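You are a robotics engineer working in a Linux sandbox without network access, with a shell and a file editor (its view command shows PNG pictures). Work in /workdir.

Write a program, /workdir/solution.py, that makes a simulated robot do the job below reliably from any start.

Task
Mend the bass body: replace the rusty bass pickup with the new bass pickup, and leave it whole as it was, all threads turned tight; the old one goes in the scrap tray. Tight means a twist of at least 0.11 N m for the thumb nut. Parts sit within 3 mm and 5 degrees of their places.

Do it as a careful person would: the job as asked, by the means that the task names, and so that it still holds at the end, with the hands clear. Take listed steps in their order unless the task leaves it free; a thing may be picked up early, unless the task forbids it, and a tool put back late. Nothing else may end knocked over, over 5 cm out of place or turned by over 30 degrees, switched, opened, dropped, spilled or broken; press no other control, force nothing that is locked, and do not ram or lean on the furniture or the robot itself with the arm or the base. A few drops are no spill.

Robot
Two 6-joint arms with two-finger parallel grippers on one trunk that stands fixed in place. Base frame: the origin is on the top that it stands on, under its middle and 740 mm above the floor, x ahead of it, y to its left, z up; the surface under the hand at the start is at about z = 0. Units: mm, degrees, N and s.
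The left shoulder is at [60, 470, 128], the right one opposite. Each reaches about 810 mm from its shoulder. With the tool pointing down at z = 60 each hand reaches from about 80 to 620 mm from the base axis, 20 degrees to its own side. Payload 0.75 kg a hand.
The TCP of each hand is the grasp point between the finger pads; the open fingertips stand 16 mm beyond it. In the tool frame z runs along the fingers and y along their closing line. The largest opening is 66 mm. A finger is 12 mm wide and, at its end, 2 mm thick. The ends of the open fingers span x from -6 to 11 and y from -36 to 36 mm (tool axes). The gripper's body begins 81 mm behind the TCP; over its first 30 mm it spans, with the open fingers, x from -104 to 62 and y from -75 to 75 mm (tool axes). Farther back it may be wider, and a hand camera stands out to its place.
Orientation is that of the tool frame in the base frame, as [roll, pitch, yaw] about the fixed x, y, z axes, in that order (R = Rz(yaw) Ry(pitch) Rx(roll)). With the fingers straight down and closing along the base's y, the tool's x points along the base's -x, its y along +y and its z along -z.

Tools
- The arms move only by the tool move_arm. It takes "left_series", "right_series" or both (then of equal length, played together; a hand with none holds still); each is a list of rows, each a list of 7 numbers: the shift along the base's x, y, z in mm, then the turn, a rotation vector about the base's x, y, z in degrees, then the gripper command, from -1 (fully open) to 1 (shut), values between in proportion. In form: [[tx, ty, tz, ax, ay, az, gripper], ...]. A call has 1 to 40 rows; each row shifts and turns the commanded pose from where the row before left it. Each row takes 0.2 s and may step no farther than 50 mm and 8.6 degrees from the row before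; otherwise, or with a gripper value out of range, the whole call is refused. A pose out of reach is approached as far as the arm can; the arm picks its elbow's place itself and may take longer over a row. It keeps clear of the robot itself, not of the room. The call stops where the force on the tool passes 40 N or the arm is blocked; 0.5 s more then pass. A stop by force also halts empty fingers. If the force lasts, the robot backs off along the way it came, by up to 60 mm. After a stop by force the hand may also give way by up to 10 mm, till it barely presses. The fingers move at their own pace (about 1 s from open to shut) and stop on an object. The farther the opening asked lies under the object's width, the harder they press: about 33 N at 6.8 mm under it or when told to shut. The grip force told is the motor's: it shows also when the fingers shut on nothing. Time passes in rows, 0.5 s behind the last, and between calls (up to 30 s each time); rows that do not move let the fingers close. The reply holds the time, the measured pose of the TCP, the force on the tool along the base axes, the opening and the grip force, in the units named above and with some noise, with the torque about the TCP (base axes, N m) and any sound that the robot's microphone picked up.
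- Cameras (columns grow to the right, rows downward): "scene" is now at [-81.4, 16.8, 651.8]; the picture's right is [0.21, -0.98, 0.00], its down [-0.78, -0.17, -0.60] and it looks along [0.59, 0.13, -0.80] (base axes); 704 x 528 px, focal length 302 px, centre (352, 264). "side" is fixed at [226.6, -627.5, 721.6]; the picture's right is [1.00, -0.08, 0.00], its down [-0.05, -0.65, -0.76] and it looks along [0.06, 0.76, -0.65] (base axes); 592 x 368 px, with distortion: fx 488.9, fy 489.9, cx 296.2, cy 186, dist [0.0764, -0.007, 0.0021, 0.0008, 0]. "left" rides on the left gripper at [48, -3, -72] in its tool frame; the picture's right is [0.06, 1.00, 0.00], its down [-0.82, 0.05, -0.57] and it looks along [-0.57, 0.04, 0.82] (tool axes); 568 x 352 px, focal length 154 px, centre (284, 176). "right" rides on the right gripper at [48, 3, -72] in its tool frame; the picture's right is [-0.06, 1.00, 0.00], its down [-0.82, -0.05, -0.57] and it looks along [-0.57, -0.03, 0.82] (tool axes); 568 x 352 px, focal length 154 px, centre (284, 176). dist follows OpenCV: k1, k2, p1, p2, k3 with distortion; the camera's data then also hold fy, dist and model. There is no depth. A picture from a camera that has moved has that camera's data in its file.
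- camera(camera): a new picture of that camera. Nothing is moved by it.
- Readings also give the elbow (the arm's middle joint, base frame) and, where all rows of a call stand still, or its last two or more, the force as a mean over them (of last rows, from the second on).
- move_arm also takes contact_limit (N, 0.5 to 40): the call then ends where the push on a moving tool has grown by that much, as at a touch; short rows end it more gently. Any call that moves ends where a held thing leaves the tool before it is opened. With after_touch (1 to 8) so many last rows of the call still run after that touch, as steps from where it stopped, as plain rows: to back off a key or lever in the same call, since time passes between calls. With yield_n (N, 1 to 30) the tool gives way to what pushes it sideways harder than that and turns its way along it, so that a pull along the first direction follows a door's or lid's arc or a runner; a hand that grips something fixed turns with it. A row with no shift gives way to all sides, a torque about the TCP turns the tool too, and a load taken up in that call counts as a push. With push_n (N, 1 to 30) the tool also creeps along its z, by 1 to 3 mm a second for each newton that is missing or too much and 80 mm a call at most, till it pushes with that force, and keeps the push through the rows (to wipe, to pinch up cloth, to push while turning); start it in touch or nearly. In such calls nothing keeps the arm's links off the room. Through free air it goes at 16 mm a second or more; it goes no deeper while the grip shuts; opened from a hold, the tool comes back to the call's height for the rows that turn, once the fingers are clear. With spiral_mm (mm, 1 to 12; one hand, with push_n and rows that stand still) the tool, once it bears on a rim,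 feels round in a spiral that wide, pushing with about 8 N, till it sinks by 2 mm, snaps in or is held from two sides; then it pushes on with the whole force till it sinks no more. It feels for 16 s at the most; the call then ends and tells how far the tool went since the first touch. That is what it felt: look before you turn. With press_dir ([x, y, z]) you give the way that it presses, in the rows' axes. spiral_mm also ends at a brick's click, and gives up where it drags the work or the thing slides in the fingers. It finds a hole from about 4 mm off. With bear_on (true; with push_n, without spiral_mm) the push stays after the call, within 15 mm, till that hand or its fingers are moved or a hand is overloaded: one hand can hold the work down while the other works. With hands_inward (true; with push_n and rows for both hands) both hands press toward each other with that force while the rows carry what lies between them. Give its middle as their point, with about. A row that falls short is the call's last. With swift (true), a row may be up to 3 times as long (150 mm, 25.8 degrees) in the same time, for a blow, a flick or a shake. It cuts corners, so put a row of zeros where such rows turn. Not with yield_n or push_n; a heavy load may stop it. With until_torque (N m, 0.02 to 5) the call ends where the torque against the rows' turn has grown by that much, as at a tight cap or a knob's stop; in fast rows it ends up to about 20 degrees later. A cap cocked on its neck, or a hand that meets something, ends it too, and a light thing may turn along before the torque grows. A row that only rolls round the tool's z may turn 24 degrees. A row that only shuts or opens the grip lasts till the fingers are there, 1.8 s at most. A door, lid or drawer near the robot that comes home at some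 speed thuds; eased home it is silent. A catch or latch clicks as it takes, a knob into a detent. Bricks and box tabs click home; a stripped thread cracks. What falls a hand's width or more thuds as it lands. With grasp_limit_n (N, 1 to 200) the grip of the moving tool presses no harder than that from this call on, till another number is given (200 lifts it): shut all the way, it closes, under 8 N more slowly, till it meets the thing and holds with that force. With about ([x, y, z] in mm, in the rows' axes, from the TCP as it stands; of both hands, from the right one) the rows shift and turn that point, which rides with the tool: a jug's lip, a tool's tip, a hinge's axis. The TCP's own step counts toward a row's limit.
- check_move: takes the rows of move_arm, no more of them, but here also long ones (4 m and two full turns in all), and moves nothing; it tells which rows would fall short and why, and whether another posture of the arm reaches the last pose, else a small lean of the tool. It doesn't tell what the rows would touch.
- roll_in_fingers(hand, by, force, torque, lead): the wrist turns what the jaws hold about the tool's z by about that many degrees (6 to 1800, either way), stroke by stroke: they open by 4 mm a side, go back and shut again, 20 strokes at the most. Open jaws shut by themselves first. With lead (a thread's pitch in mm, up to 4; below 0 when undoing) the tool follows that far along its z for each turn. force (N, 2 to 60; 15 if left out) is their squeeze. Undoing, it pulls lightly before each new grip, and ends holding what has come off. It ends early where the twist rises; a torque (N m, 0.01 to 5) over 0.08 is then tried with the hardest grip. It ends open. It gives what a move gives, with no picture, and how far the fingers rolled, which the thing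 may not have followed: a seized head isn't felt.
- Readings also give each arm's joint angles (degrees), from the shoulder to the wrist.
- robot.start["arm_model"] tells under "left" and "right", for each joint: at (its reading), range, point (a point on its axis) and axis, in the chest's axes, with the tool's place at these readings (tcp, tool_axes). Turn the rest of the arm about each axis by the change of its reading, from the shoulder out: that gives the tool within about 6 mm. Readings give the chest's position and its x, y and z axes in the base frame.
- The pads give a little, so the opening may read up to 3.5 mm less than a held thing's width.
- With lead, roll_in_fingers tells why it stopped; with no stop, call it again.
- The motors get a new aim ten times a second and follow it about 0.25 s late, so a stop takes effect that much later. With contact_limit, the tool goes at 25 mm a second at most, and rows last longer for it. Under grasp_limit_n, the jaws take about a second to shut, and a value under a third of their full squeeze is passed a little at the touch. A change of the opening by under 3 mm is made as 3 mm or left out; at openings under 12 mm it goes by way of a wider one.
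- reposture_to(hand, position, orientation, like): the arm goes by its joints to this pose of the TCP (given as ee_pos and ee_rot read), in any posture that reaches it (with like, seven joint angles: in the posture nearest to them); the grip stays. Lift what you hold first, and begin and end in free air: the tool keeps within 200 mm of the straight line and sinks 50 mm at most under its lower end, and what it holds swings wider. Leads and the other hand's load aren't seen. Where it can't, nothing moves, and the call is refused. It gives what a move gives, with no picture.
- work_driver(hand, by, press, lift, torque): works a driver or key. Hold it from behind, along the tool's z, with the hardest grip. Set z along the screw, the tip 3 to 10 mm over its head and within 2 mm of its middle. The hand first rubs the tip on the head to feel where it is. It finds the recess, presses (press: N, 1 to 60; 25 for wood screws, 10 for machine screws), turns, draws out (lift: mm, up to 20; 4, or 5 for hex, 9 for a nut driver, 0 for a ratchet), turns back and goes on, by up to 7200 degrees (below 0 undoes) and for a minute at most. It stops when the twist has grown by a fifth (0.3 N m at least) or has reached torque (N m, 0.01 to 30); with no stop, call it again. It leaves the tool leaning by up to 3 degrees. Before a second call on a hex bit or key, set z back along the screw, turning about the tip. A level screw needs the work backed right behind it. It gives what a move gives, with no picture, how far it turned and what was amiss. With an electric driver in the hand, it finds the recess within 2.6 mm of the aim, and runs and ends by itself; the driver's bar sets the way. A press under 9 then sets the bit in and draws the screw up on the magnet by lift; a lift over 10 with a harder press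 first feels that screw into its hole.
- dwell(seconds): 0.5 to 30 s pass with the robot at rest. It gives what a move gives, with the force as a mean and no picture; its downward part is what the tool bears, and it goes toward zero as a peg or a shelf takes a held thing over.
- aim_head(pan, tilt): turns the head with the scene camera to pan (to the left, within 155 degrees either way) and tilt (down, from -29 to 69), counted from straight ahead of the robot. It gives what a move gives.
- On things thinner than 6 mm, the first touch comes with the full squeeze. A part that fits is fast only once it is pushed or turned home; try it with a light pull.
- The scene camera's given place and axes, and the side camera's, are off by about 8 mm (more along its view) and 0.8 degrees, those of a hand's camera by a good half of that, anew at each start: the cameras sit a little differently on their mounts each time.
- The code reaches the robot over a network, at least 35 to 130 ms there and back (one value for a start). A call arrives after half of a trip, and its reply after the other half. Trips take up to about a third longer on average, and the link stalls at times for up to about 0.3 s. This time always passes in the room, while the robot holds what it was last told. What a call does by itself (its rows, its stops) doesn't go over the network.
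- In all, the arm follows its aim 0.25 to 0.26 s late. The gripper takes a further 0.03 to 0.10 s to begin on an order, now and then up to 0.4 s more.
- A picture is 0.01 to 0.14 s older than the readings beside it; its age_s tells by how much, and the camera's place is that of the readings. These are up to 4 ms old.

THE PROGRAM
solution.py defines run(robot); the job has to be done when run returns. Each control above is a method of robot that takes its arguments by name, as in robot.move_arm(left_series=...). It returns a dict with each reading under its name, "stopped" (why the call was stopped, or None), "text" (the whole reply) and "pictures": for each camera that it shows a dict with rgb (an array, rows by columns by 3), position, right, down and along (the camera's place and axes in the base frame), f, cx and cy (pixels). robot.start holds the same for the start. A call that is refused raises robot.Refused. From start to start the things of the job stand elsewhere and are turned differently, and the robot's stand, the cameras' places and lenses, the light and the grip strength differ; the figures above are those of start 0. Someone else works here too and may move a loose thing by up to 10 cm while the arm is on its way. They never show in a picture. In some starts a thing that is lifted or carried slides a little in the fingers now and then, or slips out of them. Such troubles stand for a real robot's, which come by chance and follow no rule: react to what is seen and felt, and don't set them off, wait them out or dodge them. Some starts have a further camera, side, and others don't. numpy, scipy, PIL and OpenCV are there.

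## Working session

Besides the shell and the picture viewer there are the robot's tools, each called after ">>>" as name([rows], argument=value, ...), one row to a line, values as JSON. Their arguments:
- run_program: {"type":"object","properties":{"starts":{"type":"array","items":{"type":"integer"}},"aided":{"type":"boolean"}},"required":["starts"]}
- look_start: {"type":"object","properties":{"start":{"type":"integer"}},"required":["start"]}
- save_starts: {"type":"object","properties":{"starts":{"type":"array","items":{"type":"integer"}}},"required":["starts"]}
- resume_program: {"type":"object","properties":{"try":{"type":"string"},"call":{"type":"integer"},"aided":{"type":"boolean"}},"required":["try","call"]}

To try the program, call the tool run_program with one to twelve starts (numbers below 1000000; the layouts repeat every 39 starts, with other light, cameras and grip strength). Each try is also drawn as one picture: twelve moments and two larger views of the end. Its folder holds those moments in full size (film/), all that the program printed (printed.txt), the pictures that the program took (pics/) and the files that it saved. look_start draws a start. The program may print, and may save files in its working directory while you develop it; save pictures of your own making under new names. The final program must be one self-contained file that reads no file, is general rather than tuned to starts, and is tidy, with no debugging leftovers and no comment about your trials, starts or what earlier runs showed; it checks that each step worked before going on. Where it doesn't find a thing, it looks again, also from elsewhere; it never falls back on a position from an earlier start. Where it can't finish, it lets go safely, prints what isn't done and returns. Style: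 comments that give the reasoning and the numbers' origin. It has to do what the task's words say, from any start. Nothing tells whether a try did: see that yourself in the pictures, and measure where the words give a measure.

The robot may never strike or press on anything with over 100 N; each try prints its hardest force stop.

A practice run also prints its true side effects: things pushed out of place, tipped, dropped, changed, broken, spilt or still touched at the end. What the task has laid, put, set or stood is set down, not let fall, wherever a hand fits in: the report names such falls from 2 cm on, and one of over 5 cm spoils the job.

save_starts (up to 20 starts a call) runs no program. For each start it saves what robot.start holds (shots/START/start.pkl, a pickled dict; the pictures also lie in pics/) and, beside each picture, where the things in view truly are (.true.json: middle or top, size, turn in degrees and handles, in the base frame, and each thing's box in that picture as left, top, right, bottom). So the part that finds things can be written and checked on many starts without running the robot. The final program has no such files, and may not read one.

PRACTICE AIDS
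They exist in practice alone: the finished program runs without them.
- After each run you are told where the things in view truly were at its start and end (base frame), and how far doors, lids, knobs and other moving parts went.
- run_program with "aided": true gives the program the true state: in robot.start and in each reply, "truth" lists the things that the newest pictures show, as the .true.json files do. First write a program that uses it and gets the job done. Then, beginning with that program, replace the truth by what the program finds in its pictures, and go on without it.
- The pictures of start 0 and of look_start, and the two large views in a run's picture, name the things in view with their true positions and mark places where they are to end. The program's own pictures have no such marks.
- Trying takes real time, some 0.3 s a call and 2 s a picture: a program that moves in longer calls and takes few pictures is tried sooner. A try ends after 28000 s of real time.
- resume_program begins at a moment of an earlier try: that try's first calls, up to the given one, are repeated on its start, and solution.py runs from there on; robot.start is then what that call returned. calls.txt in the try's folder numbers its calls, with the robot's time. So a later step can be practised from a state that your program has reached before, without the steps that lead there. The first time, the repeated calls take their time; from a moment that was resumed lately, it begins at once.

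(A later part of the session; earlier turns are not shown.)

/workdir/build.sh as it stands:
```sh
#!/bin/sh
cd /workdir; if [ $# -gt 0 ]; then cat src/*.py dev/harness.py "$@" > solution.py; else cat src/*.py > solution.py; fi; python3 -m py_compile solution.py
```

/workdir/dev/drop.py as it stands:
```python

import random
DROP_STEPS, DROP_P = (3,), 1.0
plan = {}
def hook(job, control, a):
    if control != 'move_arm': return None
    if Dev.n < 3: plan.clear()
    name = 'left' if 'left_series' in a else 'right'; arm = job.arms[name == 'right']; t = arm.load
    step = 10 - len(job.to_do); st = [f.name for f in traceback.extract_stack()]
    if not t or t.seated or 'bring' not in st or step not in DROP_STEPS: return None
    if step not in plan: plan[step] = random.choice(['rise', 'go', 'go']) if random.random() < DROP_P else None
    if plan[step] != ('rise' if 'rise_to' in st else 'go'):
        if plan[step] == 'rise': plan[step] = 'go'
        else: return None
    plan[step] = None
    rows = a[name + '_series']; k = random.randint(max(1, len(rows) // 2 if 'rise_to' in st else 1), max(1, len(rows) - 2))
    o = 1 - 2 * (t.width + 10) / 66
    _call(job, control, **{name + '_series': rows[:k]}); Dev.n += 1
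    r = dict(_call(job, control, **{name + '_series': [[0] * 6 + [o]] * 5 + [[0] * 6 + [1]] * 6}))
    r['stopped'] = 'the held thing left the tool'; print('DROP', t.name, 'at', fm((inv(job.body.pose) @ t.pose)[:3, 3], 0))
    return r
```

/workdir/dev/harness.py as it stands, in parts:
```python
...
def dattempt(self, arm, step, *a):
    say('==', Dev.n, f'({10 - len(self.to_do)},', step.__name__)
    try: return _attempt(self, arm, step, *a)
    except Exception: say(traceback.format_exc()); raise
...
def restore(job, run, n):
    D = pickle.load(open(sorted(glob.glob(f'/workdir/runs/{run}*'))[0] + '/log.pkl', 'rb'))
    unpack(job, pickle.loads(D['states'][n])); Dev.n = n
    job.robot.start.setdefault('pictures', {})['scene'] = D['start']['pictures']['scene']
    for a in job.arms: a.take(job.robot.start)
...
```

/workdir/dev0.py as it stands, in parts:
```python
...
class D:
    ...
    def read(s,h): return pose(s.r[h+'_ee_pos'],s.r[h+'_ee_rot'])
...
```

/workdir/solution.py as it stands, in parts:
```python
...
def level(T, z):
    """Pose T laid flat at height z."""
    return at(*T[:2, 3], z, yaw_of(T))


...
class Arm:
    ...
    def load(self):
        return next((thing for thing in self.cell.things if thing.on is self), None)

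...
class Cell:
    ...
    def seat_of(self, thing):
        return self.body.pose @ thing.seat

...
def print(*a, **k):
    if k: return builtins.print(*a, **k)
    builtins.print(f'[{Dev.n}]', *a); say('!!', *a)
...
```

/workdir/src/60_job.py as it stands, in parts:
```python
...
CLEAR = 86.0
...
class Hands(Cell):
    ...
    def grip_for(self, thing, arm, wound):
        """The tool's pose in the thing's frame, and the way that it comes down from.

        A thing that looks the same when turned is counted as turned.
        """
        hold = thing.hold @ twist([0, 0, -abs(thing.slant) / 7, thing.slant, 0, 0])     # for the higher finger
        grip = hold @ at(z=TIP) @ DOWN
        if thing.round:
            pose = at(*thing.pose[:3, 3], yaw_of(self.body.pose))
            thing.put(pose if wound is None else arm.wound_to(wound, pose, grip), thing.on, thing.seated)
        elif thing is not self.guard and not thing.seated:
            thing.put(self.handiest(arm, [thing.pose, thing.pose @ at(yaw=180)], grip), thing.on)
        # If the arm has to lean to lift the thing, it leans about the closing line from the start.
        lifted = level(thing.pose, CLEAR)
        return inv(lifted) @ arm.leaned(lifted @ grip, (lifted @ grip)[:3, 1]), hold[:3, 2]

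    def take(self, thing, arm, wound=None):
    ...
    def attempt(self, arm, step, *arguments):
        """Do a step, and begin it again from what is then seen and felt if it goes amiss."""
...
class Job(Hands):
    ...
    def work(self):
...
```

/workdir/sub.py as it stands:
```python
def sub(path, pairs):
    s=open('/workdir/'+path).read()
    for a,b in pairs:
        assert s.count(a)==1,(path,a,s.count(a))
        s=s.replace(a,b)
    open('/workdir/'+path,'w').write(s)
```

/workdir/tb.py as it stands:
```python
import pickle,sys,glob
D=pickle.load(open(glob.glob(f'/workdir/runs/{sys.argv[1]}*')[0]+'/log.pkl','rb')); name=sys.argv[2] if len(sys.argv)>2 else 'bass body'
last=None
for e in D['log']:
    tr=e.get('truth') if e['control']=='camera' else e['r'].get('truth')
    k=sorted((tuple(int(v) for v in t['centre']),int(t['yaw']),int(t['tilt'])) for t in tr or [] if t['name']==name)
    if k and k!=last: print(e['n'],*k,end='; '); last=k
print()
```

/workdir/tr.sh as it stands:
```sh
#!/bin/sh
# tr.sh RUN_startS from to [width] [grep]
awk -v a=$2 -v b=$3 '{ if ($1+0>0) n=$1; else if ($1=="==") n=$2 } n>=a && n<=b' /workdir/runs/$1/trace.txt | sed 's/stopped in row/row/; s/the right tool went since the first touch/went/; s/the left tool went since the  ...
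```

```bash
cd /workdir; ./tr.sh 042_start25 268 296 120 | grep -v 'look\|cand'; echo ....; ./tr.sh 042_start3 345 432 140 | grep -v ' look '; python3 tb.py 042_start3 "bass pickup" | tr ';' '\n' | awk '$1>=345 && $1<=432' | tr '\n' ';' | sed 's/((33[0-9], -7[0-9], 4[12]), -[0-9]*, 0)//g'
```

```text
269 R descend.go [63.9 -4.6 46.6|0.0 -8.8 90.0] F[-4 -5 0] g26.7 
271 R take.settle [64.7 -3.0 44.2|-0.3 -9.2 90.0] F[3 5 2] g26.7 
272 R take.settle [68.0 -2.7 44.4|-0.6 -9.8 90.0] F[4 4 0] g26.7 
273 R take.settle [67.2 -2.9 46.3|-0.4 -9.6 90.0] F[-1 -2 -1] g26.7 
274 R take.settle [65.4 -3.6 44.6|-0.4 -9.2 90.1] F[3 4 1] g26.7 
275 R take.jaws [65.3 -3.6 44.6|-0.4 -9.2 90.1] F[2 2 1] g11.3 
276 R free_spot.overview *[-0.9 -0.1 40.0|0.0 0.0 0.0] F[2 1 -0] g11.3 
278 R rise_to.go *[-1.2 1.2 90.0|-0.1 -0.3 0.0] F[-3 -4 -3] g11.3 
!! DROP pickguard at -55 -60 82
280 R bring.go *[-55.0 -60.4 82.4|0.2 0.3 0.0] F[-0 -1 0] g0.0 
!! the pickguard slipped out of the fingers; trying again
281 R back_off.jaws [11.0 -64.6 86.7|-0.1 -8.8 90.0] F[2 1 0] g31.9 
282 R travel.go [-42.9 -59.7 102.2|-0.7 0.4 -0.1] F[-1 -3 -1] g27.0 
283   refit pickguard [] 86/244 FAILED
283   refit pickguard [] 39/227 FAILED
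283   refit pickguard [0.3 -0.8 0.5 1.6 1.1 -0.6] 246/246 
283   refit pickguard [-0.2 0.3 1.0 0.0 0.9 0.0] 246/246 
284 R travel.go [-1.7 -113.8 82.1|-0.2 -13.5 87.3] F[3 4 -0] g27.0 
285   refit pickguard [0.7 -0.7 0.3 0.2 0.5 0.2] 233/234 
286 R descend.go [0.1 -110.4 69.6|0.4 -13.9 87.9] F[-0 -1 2] g27.0 
287   refit pickguard [-0.1 0.1 -0.1 -0.1 -0.1 -0.1] 221/221 
288 R descend.go [-1.5 -104.7 53.4|0.0 -14.1 88.2] F[-1 0 2] g27.0 
289   refit pickguard [0.1 0.3 0.4 -0.1 0.1 0.1] 189/192 
290 R take.settle [-1.8 -103.1 48.2|-0.6 -14.6 87.7] F[2 2 1] g27.0 
291 R take.settle [1.2 -103.7 49.3|-0.8 -14.8 87.9] F[-0 -1 -2] g27.0 
292 R take.settle [-1.0 -102.1 49.4|-0.8 -14.8 88.0] F[-0 -0 -1] g27.0 
293 R take.settle [0.4 -102.8 49.5|-0.8 -14.8 87.9] F[-1 -0 -2] g27.0 
294 R take.jaws [1.0 -103.0 50.2|-0.8 -14.9 88.2] F[-0 0 -0] g11.3 
295 R rise_to.go *[-62.5 -95.6 84.8|0.3 -14.0 -2.2] F[1 1 -3] g11.3 
296 R bring.go *[-235.3 -258.8 86.5|0.3 -0.2 0.6] F[1 2 -2] g11.3 
....
345 L travel.go [-74.4 -2.9 83.7|0.1 0.5 -89.7] F[2 -6 -0] g49.0 
346   refit new pickup [-0.6 -1.4 0.4 -1.0 0.7 -0.1] 114/116 
347 L descend.go [-76.2 -5.6 77.3|0.7 1.4 -90.4] F[3 -7 0] g49.0 
348   refit new pickup [0.0 -0.1 -0.2 -0.1 0.2 0.0] 112/115 
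349 L descend.go [-73.8 -4.7 57.7|0.4 1.9 -90.2] F[-0 -1 1] g49.0 
350   refit new pickup [0.0 0.1 0.6 0.1 -0.2 0.1] 110/116 
351 L take.settle [-74.2 -4.1 54.7|0.3 1.6 -90.1] F[2 -3 0] g49.0 
352 L take.jaws [-74.8 -3.7 53.8|0.2 1.7 -90.0] F[0 -1 0] g33.4 
353 L rise_to.go *[-75.2 -5.1 79.4|0.7 0.6 -90.1] F[1 -2 -3] g33.4 
354 L rise_to.go *[-75.2 -5.6 83.5|0.6 0.7 -90.2] F[-0 -1 -3] g33.4 
355 L bring.go *[0.3 41.3 84.6|-0.1 -0.3 0.0] F[4 -8 -1] g33.4 
356   refit new pickup [-0.2 0.2 0.2 0.2 0.3 0.0] 112/112 
357 L fit_in.go *[1.9 40.5 52.5|-0.6 0.5 0.4] F[0 -1 0] g33.4 
358   refit new pickup [0.0 0.1 0.0 0.1 -0.1 0.1] 107/111 
359 L fit_in.settle *[1.6 40.2 49.7|-0.7 0.4 0.4] F[1 0 -1] g33.4 
360 L fit_in.settle *[0.5 39.7 45.3|-0.4 0.7 -0.1] F[2 -2 -1] g33.4 
361 L fit_in.dip *[-0.9 41.2 38.2|-0.1 0.2 -0.3] F[-2 3 3] g33.4 
362 L fit_in.bear *[-0.1 40.9 37.3|-0.1 0.4 -0.3] F[3 -3 8] g33.4 
363 L fit_in.feel *[-2.2 39.9 33.3|0.5 -0.7 0.3] F[3 -3 6] g33.4 went: [-1.5, -1.7, -4.0] | SANK!
364 L fit_in.bear *[-2.1 39.9 33.3|0.4 -0.4 0.3] F[-0 2 10] g33.4 
365 L new_in.bear *[-2.1 39.9 33.2|0.4 -0.2 0.3] F[2 -2 13] g33.4 
366 L let_go.jaws [-3.3 39.7 47.5|-0.4 -0.1 0.3] F[1 -3 0] g61.2 
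367 L rise_to.go [-3.9 40.2 67.3|-0.4 -0.1 0.2] F[1 -2 -2] g61.2 
368 L rise_to.go [-3.7 39.7 72.7|-0.4 -0.1 0.2] F[1 -0 -2] g61.2 
369 L rise_to.go [-3.0 38.7 86.4|-0.4 -0.1 0.2] F[-0 -1 -2] g61.2 
370   refit new pickup [-2.6 -0.7 3.7 -1.3 4.1 -0.1] 112/114 
!! the new pickup doesn't sit in its place; trying again
371 L back_off.jaws [-2.8 38.2 88.8|-0.6 0.0 0.3] F[1 -3 -2] g66.1 
372 L travel.go [15.3 41.3 96.9|-0.2 0.1 -0.2] F[-4 6 -1] g49.0 
373   cand new pickup [332 9 28 0]
373   refit new pickup [-3.1 -1.0 3.4 -0.4 7.0 0.4] 110/114 
373   refit new pickup [] 70/134 FAILED
373   refit new pickup [-2.2 -2.8 2.0 -4.9 5.2 0.9] 79/113 
373   refit new pickup [-2.1 0.2 -0.2 0.8 3.3 0.1] 110/114 
374 L descend.go [-1.1 40.4 66.4|7.0 -0.1 0.0] F[0 -2 1] g49.0 
375   refit new pickup [-0.1 0.0 0.6 -0.4 0.4 0.1] 105/115 
376 L descend.go [-2.0 39.3 49.1|7.2 0.6 -0.2] F[0 -1 2] g49.0 
377   refit new pickup [0.2 0.2 1.3 0.5 -1.2 0.1] 102/116 
378 L take.jaws [-1.6 39.6 48.9|7.5 0.8 -0.2] F[1 -3 8] g33.4 
379 L rise_to.go *[-5.0 39.0 81.1|6.5 -0.1 -0.2] F[1 -1 -3] g33.4 
380 L rise_to.go *[-3.9 39.4 85.4|6.4 0.0 0.1] F[1 -1 -3] g33.4 
381 L bring.go *[-2.9 38.8 84.7|0.3 0.0 -0.3] F[4 -7 -2] g33.4 
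382   refit new pickup [0.1 0.2 -0.1 0.1 0.9 0.0] 107/112 
383 L fit_in.go *[0.1 40.5 47.0|-0.1 0.4 0.2] F[4 -7 -1] g33.4 
384   refit new pickup [0.0 -0.1 -0.1 -0.2 0.0 0.0] 107/112 
385 L fit_in.settle *[0.7 40.2 47.0|-0.7 0.5 0.2] F[0 -2 -1] g33.4 
386 L fit_in.settle *[1.1 40.2 47.0|-0.4 0.8 0.2] F[1 -3 -1] g33.4 
387 L fit_in.settle *[1.1 39.2 47.0|-0.5 0.9 -0.1] F[1 -3 1] g33.4 
388 L fit_in.dip *[-0.9 40.5 38.4|-0.1 0.3 -0.1] F[-2 3 2] g33.4 
389 L fit_in.bear *[-0.9 40.5 38.3|-0.1 0.3 -0.1] F[1 -1 6] g33.4 
390 L fit_in.bear *[-0.7 40.6 37.9|-0.1 0.4 0.1] F[-0 -0 7] g33.4 
391 L fit_in.feel *[-1.1 39.6 32.6|0.0 0.3 0.5] F[3 -3 6] g33.4 went: [-0.2, -1.0, -5.2] | SANK!
392 L fit_in.bear *[-0.9 39.7 32.6|-0.1 0.5 0.5] F[2 -2 11] g33.4 
393 L new_in.bear *[-0.8 39.7 32.6|-0.2 0.5 0.5] F[2 -3 14] g33.4 
394 L let_go.jaws [-0.2 39.6 48.4|0.3 1.0 0.3] F[2 -3 1] g61.2 
395 L rise_to.go [-1.2 40.6 66.0|0.5 0.7 0.2] F[0 -1 -2] g61.2 
396 L rise_to.go [-0.2 39.0 73.2|0.3 1.0 0.3] F[1 -3 -2] g61.2 
397 L rise_to.go [-0.6 39.4 85.8|0.3 1.0 0.2] F[1 -2 -3] g61.2 
398   refit new pickup [-2.0 -0.8 3.5 -1.3 4.6 -0.1] 112/114 
!! the new pickup doesn't sit in its place; trying again
399 L back_off.jaws [-0.2 38.8 87.7|0.2 1.2 0.3] F[2 -2 -1] g66.1 
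400 L travel.go [15.1 39.0 98.1|-0.3 0.5 -0.3] F[-4 5 -2] g49.0 
401   cand new pickup [334 9 28 0]
401   refit new pickup [-3.7 -0.9 3.7 -0.2 4.5 0.3] 98/114 
401   refit new pickup [] 67/134 FAILED
401   refit new pickup [-3.1 -2.0 1.3 -3.7 4.0 1.0] 79/112 
401   refit new pickup [-1.7 0.6 -0.1 1.5 2.6 0.1] 108/114 
402 L descend.go [0.3 39.8 71.0|6.7 0.0 0.0] F[-0 -0 2] g49.0 
403   refit new pickup [0.6 -0.2 0.7 -0.6 -1.3 -0.2] 102/114 
404 L descend.go [-2.6 40.5 46.6|6.0 0.1 -0.1] F[4 -8 0] g49.0 
405   refit new pickup [-0.5 0.2 0.7 0.4 0.9 0.3] 111/116 
406 L take.settle [0.0 39.9 50.8|6.2 0.6 0.0] F[-2 2 -0] g49.0 
407 L take.settle [-3.0 40.0 49.1|6.7 0.4 0.1] F[2 -1 0] g49.0 
408 L take.settle [-1.3 41.1 49.1|6.7 0.4 0.5] F[-2 2 -1] g49.0 
409 L take.settle [-1.6 38.9 48.0|6.5 0.8 0.1] F[2 -4 1] g49.0 
410 L take.jaws [-1.1 39.8 47.8|6.5 0.7 0.1] F[1 -1 -0] g33.4 
411 L rise_to.go *[-4.4 39.9 81.2|7.1 -0.3 0.0] F[-1 -0 -4] g33.4 
412 L rise_to.go *[-4.2 39.4 85.3|7.0 -0.1 -0.1] F[1 -1 -2] g33.4 
413 L bring.go *[-0.4 40.7 84.8|0.3 -0.2 -0.1] F[6 -8 -1] g33.4 
414   refit new pickup [0.6 0.1 0.0 -0.1 0.2 -0.3] 109/110 
415 L fit_in.go *[-0.5 41.9 45.6|-0.1 0.3 0.3] F[1 -2 -1] g33.4 
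416   refit new pickup [0.0 -0.1 0.0 -0.1 -0.1 -0.1] 103/110 
417 L fit_in.settle *[0.1 39.8 45.6|-0.8 0.7 0.0] F[3 -5 -0] g33.4 
418 L fit_in.dip *[-0.4 40.7 40.0|-0.6 0.4 -0.1] F[-2 2 -2] g33.4 
419 L fit_in.bear *[-0.5 41.5 38.1|-0.5 0.3 -0.1] F[1 -0 3] g33.4 
420 L fit_in.bear *[0.2 41.1 37.5|-0.6 0.5 -0.1] F[3 -6 1] g33.4 
421 L fit_in.bear *[0.1 41.0 33.5|-0.7 0.5 -0.1] F[0 -1 1] g33.4 
422 L fit_in.bear *[0.2 40.9 32.7|-0.7 0.4 -0.1] F[1 -1 2] g33.4 
423 L fit_in.bear *[0.4 40.9 28.5|-0.7 0.4 -0.1] F[1 -1 1] g33.4 
424 L new_in.bear *[0.3 40.9 27.0|-0.6 0.3 -0.1] F[-3 2 3] g33.4 
425 L let_go.jaws [0.2 40.8 41.9|-1.1 0.8 0.2] F[1 -3 0] g49.4 
426 L rise_to.go [0.9 38.9 68.7|-1.4 1.4 0.6] F[1 -1 -1] g49.4 
427 L rise_to.go [1.3 38.5 85.9|-1.5 1.5 0.6] F[1 -1 -2] g49.4 
428   refit new pickup [1.5 0.6 -2.0 -1.0 -3.1 -0.1] 100/102 
== 428 (6, withdraw
429 L travel.go [-79.5 313.0 180.2|-0.7 0.1 -0.2] F[2 -2 -0] g49.4 
== 429 (6, guard_on
430 R rise_to.go *[-234.7 -142.1 87.7|0.2 -0.1 0.6] F[0 -0 -3] g11.0 
431 R bring.go *[-109.3 2.5 84.4|-0.2 -0.7 -0.1] F[-2 -5 -2] g11.0 
432   refit pickguard [0.1 0.3 -0.2 0.5 -0.5 -0.4] 178/180 
 379 ((332, 6, 42), -89, 0) ;
```

```bash
cd /workdir && python3 - <<'E'
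from sub import sub
sub('src/60_job.py',[
('''        # If the arm has to lean to lift the thing, it leans about the closing line from the start.
        lifted = level(thing.pose, CLEAR)
''','''        # If the arm has to lean to lift the thing, it leans about the closing line from the start.
        # The pickguard is farthest from its arm at its seat, where it has to arrive level.
        lifted = level(self.seat_of(thing) if thing is self.guard else thing.pose, CLEAR)
'''),
])
E
sed -i "s/^DROP_STEPS, DROP_P = .*/DROP_STEPS, DROP_P = (3, 6), 0.75/" dev/drop.py && ./build.sh dev/drop.py && python3 -c "import ast;ast.parse(open('solution.py').read())"; for s in 36 29 22 3 33; do grep -A40 'knob_on$' runs/042_start$s/trace.txt | grep -B1 'let_go.jaws' | cut -c1-110; done; python3 - <<'E'
import json,glob
from collections import Counter
c=Counter()
for s in range(39):
    T=json.load(open(glob.glob(f'/workdir/shots/{s}/pics/000_scene*.true.json')[0]))
    T=T if isinstance(T,list) else T.get('things',T)
    c[tuple(tuple(int(v) for v in t['centre'][:2]) for t in T if t['name']=='rusty bass pickup')]+=1
print(c)
E
```

```text
621 L knob_on.bear *[-82.8 73.0 44.3|-0.4 -0.3 -0.4] F[2 -5 1] M0.01 g20.1 
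622 L let_go.jaws [-83.6 73.0 50.6|-1.3 0.8 -0.1] F[0 -1 -0] M-0.03 g36.0 
634 L knob_on.bear *[-82.0 73.2 44.9|0.1 0.2 -0.3] F[-1 1 -0] M0.0 g20.1 
635 L let_go.jaws [-80.9 73.0 52.3|-0.7 1.6 -0.3] F[0 -0 0] M-0.01 g36.0 
630 L knob_on.bear *[-82.7 73.2 45.2|0.2 -0.1 -0.3] F[0 -2 -0] M0.0 g20.1 
631 L let_go.jaws [-82.8 72.9 50.5|-0.2 0.7 -0.2] F[1 -2 -0] M-0.03 g36.0 
680 L knob_on.bear *[-81.7 73.6 43.8|-0.1 0.2 -0.4] F[-0 0 0] M0.03 g20.1 
681 L let_go.jaws [-82.7 74.0 49.9|-0.6 0.8 -0.5] F[2 -3 1] M0.03 g36.1 
576 L knob_on.bear *[-82.5 73.9 42.8|0.2 -0.5 0.3] F[2 -2 -0] M-0.02 g19.8 
577 L let_go.jaws [-81.7 74.0 49.3|0.1 -1.0 0.4] F[0 -1 0] M-0.01 g35.8 
Counter({((335, 10),): 38, ((335, 60),): 1})
```

>>> run_program(starts=[25,25,25,14], aided=true)

```text
start 25: the program ran to its end; ended at 1200 s after 646 calls; force stops 0; side effects: none; picture: runs/043_start25/film.png
truly, at the start (base frame, mm): bass pickguard middle [326.0, 10.0, 49.0], turned -90.0 degrees; bass pickup middle [335.0, -20.0, 42.0], turned -90.0 degrees; bass pickup middle [365.0, 475.0, 14.0], turned -165.0 degrees; thumb nut middle [403.0, 101.0, 48.0], turned -90.0 degrees; thumb nut middle [263.0, -57.0, 48.0], turned -90.0 degrees; volume knob middle [253.0, 93.0, 53.0], turned -90.0 degrees; rusty bass pickup middle [335.0, 60.0, 42.0], turned -90.0 degrees; scrap tray top [194.0, 332.0, 4.0], turned 107.0 degrees; machine head middle [222.0, -528.0, 27.0], turned -180.0 degrees; bass neck leaflet middle [619.0, -590.0, 139.0], turned -90.0 degrees; truss rod cover middle [321.0, -278.0, 17.0], turned -90.0 degrees; scrap tray middle [194.0, 332.0, 12.0], turned 107.0 degrees; string nut middle [365.0, -255.0, 18.0], turned 0.0 degrees; bushing nut middle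 [275.0, -280.0, 20.0], turned -90.0 degrees; parts board middle [295.0, -255.0, 10.0], turned -90.0 degrees; bushing nut middle [225.0, -280.0, 20.0], turned -90.0 degrees
truly, at the end (base frame, mm): bass pickguard middle [324.0, 10.0, 49.0], turned -89.0 degrees; bass pickup middle [333.0, -20.0, 42.0], turned -89.0 degrees; bass pickup middle [332.0, 60.0, 42.0], turned -89.0 degrees; thumb nut middle [400.0, 102.0, 48.0], turned -51.0 degrees; thumb nut middle [262.0, -58.0, 48.0], turned -18.0 degrees; volume knob middle [250.0, 92.0, 53.0], turned -90.0 degrees; rusty bass pickup middle [190.0, 335.0, 18.0], turned -73.0 degrees; scrap tray top [194.0, 332.0, 4.0], turned 107.0 degrees; bushing nut middle [225.0, -280.0, 20.0], turned -90.0 degrees; bushing nut middle [275.0, -280.0, 20.0], turned -90.0 degrees; bushing nut middle [225.0, -225.0, 20.0], turned -90.0 degrees; bushing nut middle [275.0, -225.0, 20.0], turned -90.0 degrees; truss rod cover middle [321.0, -278.0, 17.0], turned -90.0 degrees; parts board middle [295.0, -255.0, 10.0], turned -90.0 degrees; string retainer middle [321.0, -225.0, 14.0], turned -180.0 degrees; scrap tray middle [194.0, 332.0, 12.0], turned 107.0 degrees
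[279] DROP pickguard at 1 0 81
[280] the pickguard slipped out of the fingers; trying again
[469] thumb nut tightened with 0.24 N m
[497] the thumb nut didn't go in; trying again
[602] thumb nut tightened with 0.24 N m
[642] The bass has its new pickup and is whole again.

start 14: the program ran to its end; ended at 1172 s after 625 calls; force stops 0; side effects: none; picture: runs/043_start14/film.png
truly, at the start (base frame, mm): bass pickguard middle [326.0, -40.0, 49.0], turned -90.0 degrees; bass pickup middle [335.0, -70.0, 42.0], turned -90.0 degrees; bass pickup middle [331.0, 364.0, 14.0], turned 90.0 degrees; thumb nut middle [403.0, 51.0, 48.0], turned -90.0 degrees; thumb nut middle [263.0, -107.0, 48.0], turned -90.0 degrees; volume knob middle [253.0, 43.0, 53.0], turned -90.0 degrees; rusty bass pickup middle [335.0, 10.0, 42.0], turned -90.0 degrees; scrap tray top [272.0, 254.0, 4.0], turned 70.0 degrees; bass body middle [336.0, -23.0, 27.0], turned -90.0 degrees; bushing nut middle [275.0, -275.0, 20.0], turned -90.0 degrees; bushing nut middle [225.0, -275.0, 20.0], turned -90.0 degrees; string retainer middle [321.0, -275.0, 14.0], turned 180.0 degrees; scrap tray middle [272.0, 254.0, 12.0], turned 70.0 degrees; parts board middle [295.0, -305.0, 10.0], turned -90.0 degrees; string nut middle [365.0, -305.0, 18.0], turned 0.0 degrees; bushing nut middle [275.0, -330.0, 20.0], turned -90.0 degrees
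truly, at the end (base frame, mm): bass pickguard middle [320.0, -46.0, 49.0], turned -89.0 degrees; bass pickup middle [331.0, -76.0, 42.0], turned -89.0 degrees; bass pickup middle [330.0, 4.0, 42.0], turned 91.0 degrees; thumb nut middle [396.0, 47.0, 48.0], turned -57.0 degrees; thumb nut middle [260.0, -114.0, 48.0], turned -40.0 degrees; volume knob middle [247.0, 35.0, 53.0], turned -88.0 degrees; rusty bass pickup middle [270.0, 261.0, 18.0], turned -111.0 degrees; scrap tray top [272.0, 254.0, 4.0], turned 70.0 degrees; bushing nut middle [275.0, -275.0, 20.0], turned -90.0 degrees; bushing nut middle [225.0, -275.0, 20.0], turned -90.0 degrees; bushing nut middle [275.0, -330.0, 20.0], turned -90.0 degrees; bushing nut middle [225.0, -330.0, 20.0], turned -90.0 degrees; string retainer middle [321.0, -275.0, 14.0], turned 180.0 degrees; scrap tray middle [272.0, 254.0, 12.0], turned 70.0 degrees; parts board middle [295.0, -305.0, 10.0], turned -90.0 degrees; truss rod cover middle [321.0, -329.0, 17.0], turned -90.0 degrees
[265] DROP pickguard at -81 -44 91
[266] the pickguard slipped out of the fingers; trying again
[484] thumb nut tightened with 0.26 N m
[593] thumb nut tightened with 0.26 N m
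[620] The bass has its new pickup and is whole again.
```

```bash
cd /workdir; cat > dev/r.py <<'E'
def exp(j,L,R):
    restore(j,'042_start25',281); j.work(); print('DONE')
    for a in j.arms: j.attempt(a, j.free_hand, a)
E
./build.sh dev/r.py; sed -n '279,283p' runs/042_start25/calls.txt; sed -i "s/say('==', Dev.n, f'({10 - len(self.to_do)},', step.__name__)/say('==', Dev.n, f'({10 - len(self.to_do)},', step.__name__)/" dev/harness.py
```

```text
279 490.1 s move_arm
280 493.7 s move_arm
281 495.6 s move_arm
282 499.3 s move_arm
283 499.4 s camera
```

>>> resume_program(try="042_start25", call=281, aided=true)

```text
start 25: the program ran to its end; ended at 1163 s after 354 calls; force stops 0; side effects: none; picture: runs/044_start25/film.png
truly, at the start (base frame, mm): bass pickguard middle [326.0, 10.0, 49.0], turned -90.0 degrees; bass pickup middle [335.0, -20.0, 42.0], turned -90.0 degrees; bass pickup middle [365.0, 475.0, 14.0], turned -165.0 degrees; thumb nut middle [403.0, 101.0, 48.0], turned -90.0 degrees; thumb nut middle [263.0, -57.0, 48.0], turned -90.0 degrees; volume knob middle [253.0, 93.0, 53.0], turned -90.0 degrees; rusty bass pickup middle [335.0, 60.0, 42.0], turned -90.0 degrees; scrap tray top [194.0, 332.0, 4.0], turned 107.0 degrees; machine head middle [222.0, -528.0, 27.0], turned -180.0 degrees; bass neck leaflet middle [619.0, -590.0, 139.0], turned -90.0 degrees; truss rod cover middle [321.0, -278.0, 17.0], turned -90.0 degrees; scrap tray middle [194.0, 332.0, 12.0], turned 107.0 degrees; string nut middle [365.0, -255.0, 18.0], turned 0.0 degrees; bushing nut middle [275.0, -280.0, 20.0], turned -90.0 degrees; parts board middle [295.0, -255.0, 10.0], turned -90.0 degrees; bushing nut middle [225.0, -280.0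, 20.0], turned -90.0 degrees
truly, at the end (base frame, mm): bass pickguard middle [324.0, 8.0, 49.0], turned -90.0 degrees; bass pickup middle [334.0, -22.0, 42.0], turned -90.0 degrees; bass pickup middle [333.0, 58.0, 42.0], turned -89.0 degrees; thumb nut middle [401.0, 100.0, 48.0], turned -43.0 degrees; thumb nut middle [263.0, -59.0, 48.0], turned -38.0 degrees; volume knob middle [251.0, 90.0, 53.0], turned -90.0 degrees; rusty bass pickup middle [192.0, 333.0, 18.0], turned -73.0 degrees; scrap tray top [194.0, 332.0, 4.0], turned 107.0 degrees; bushing nut middle [225.0, -280.0, 20.0], turned -90.0 degrees; bushing nut middle [275.0, -280.0, 20.0], turned -90.0 degrees; bushing nut middle [225.0, -225.0, 20.0], turned -90.0 degrees; bushing nut middle [275.0, -225.0, 20.0], turned -90.0 degrees; truss rod cover middle [321.0, -278.0, 17.0], turned -90.0 degrees; parts board middle [295.0, -255.0, 10.0], turned -90.0 degrees; string retainer middle [321.0, -225.0, 14.0], turned -180.0 degrees; scrap tray middle [194.0, 332.0, 12.0], turned 107.0 degrees
[482] thumb nut tightened with 0.28 N m
[590] thumb nut tightened with 0.27 N m
[631] DONE
```

```bash
cd /workdir && ./build.sh && cp solution.py old/solution_h.py && mkdir -p old/src_h && cp src/* old/src_h/ && diff old/solution_f.py solution.py; python3 -m pyflakes solution.py 2>&1 | head; awk 'length>120' solution.py | wc -l; grep -n -i 'truth\|open(\|pickle\|debug\|trial\|start [0-9]\|run [0-9]' solution.py
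```

```text
1119c1119,1120
<         lifted = level(thing.pose, CLEAR)
---
>         # The pickguard is farthest from its arm at its seat, where it has to arrive level.
>         lifted = level(self.seat_of(thing) if thing is self.guard else thing.pose, CLEAR)
1318a1320,1321
>     guard_spot = None
> 
1420,1421c1423,1424
<     def free_spot(self):
<         """A bare piece of table for the pickguard, near the body and on the right arm's side, if there is one."""
---
>     def free_spot(self, arm):
>         """The barest piece of table for the pickguard, between the body and the arm, and whether it is bare."""
1430c1433,1436
<         cost = np.where((np.abs(points[..., :2] - (150, -200)) < 150).all(-1), clutter + 0.1 * way, np.inf)
---
>         # The pickguard spans 140 mm from its middle, and the arm stands out 90 from its shoulder.
>         allowed = norm(points[..., :2] - arm.shoulder[:2], axis=2) > 230
>         allowed &= (np.abs(points[..., :2] - (150, -200)) < 150).all(-1)
>         cost = np.where(allowed, clutter + 0.1 * way, np.inf)
1437c1443,1444
<         spot, bare = self.free_spot()
---
>         # The spot is chosen only once, since a pickguard that has slipped would itself look like clutter.
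>         spot, bare = self.guard_spot = self.guard_spot or self.free_spot(arm)
1564c1571
<             arm.bear(2)
---
>             arm.bear(0)     # a hand that still presses sinks as it opens, and may spin the knob
python3.13: No module named pyflakes
0
```

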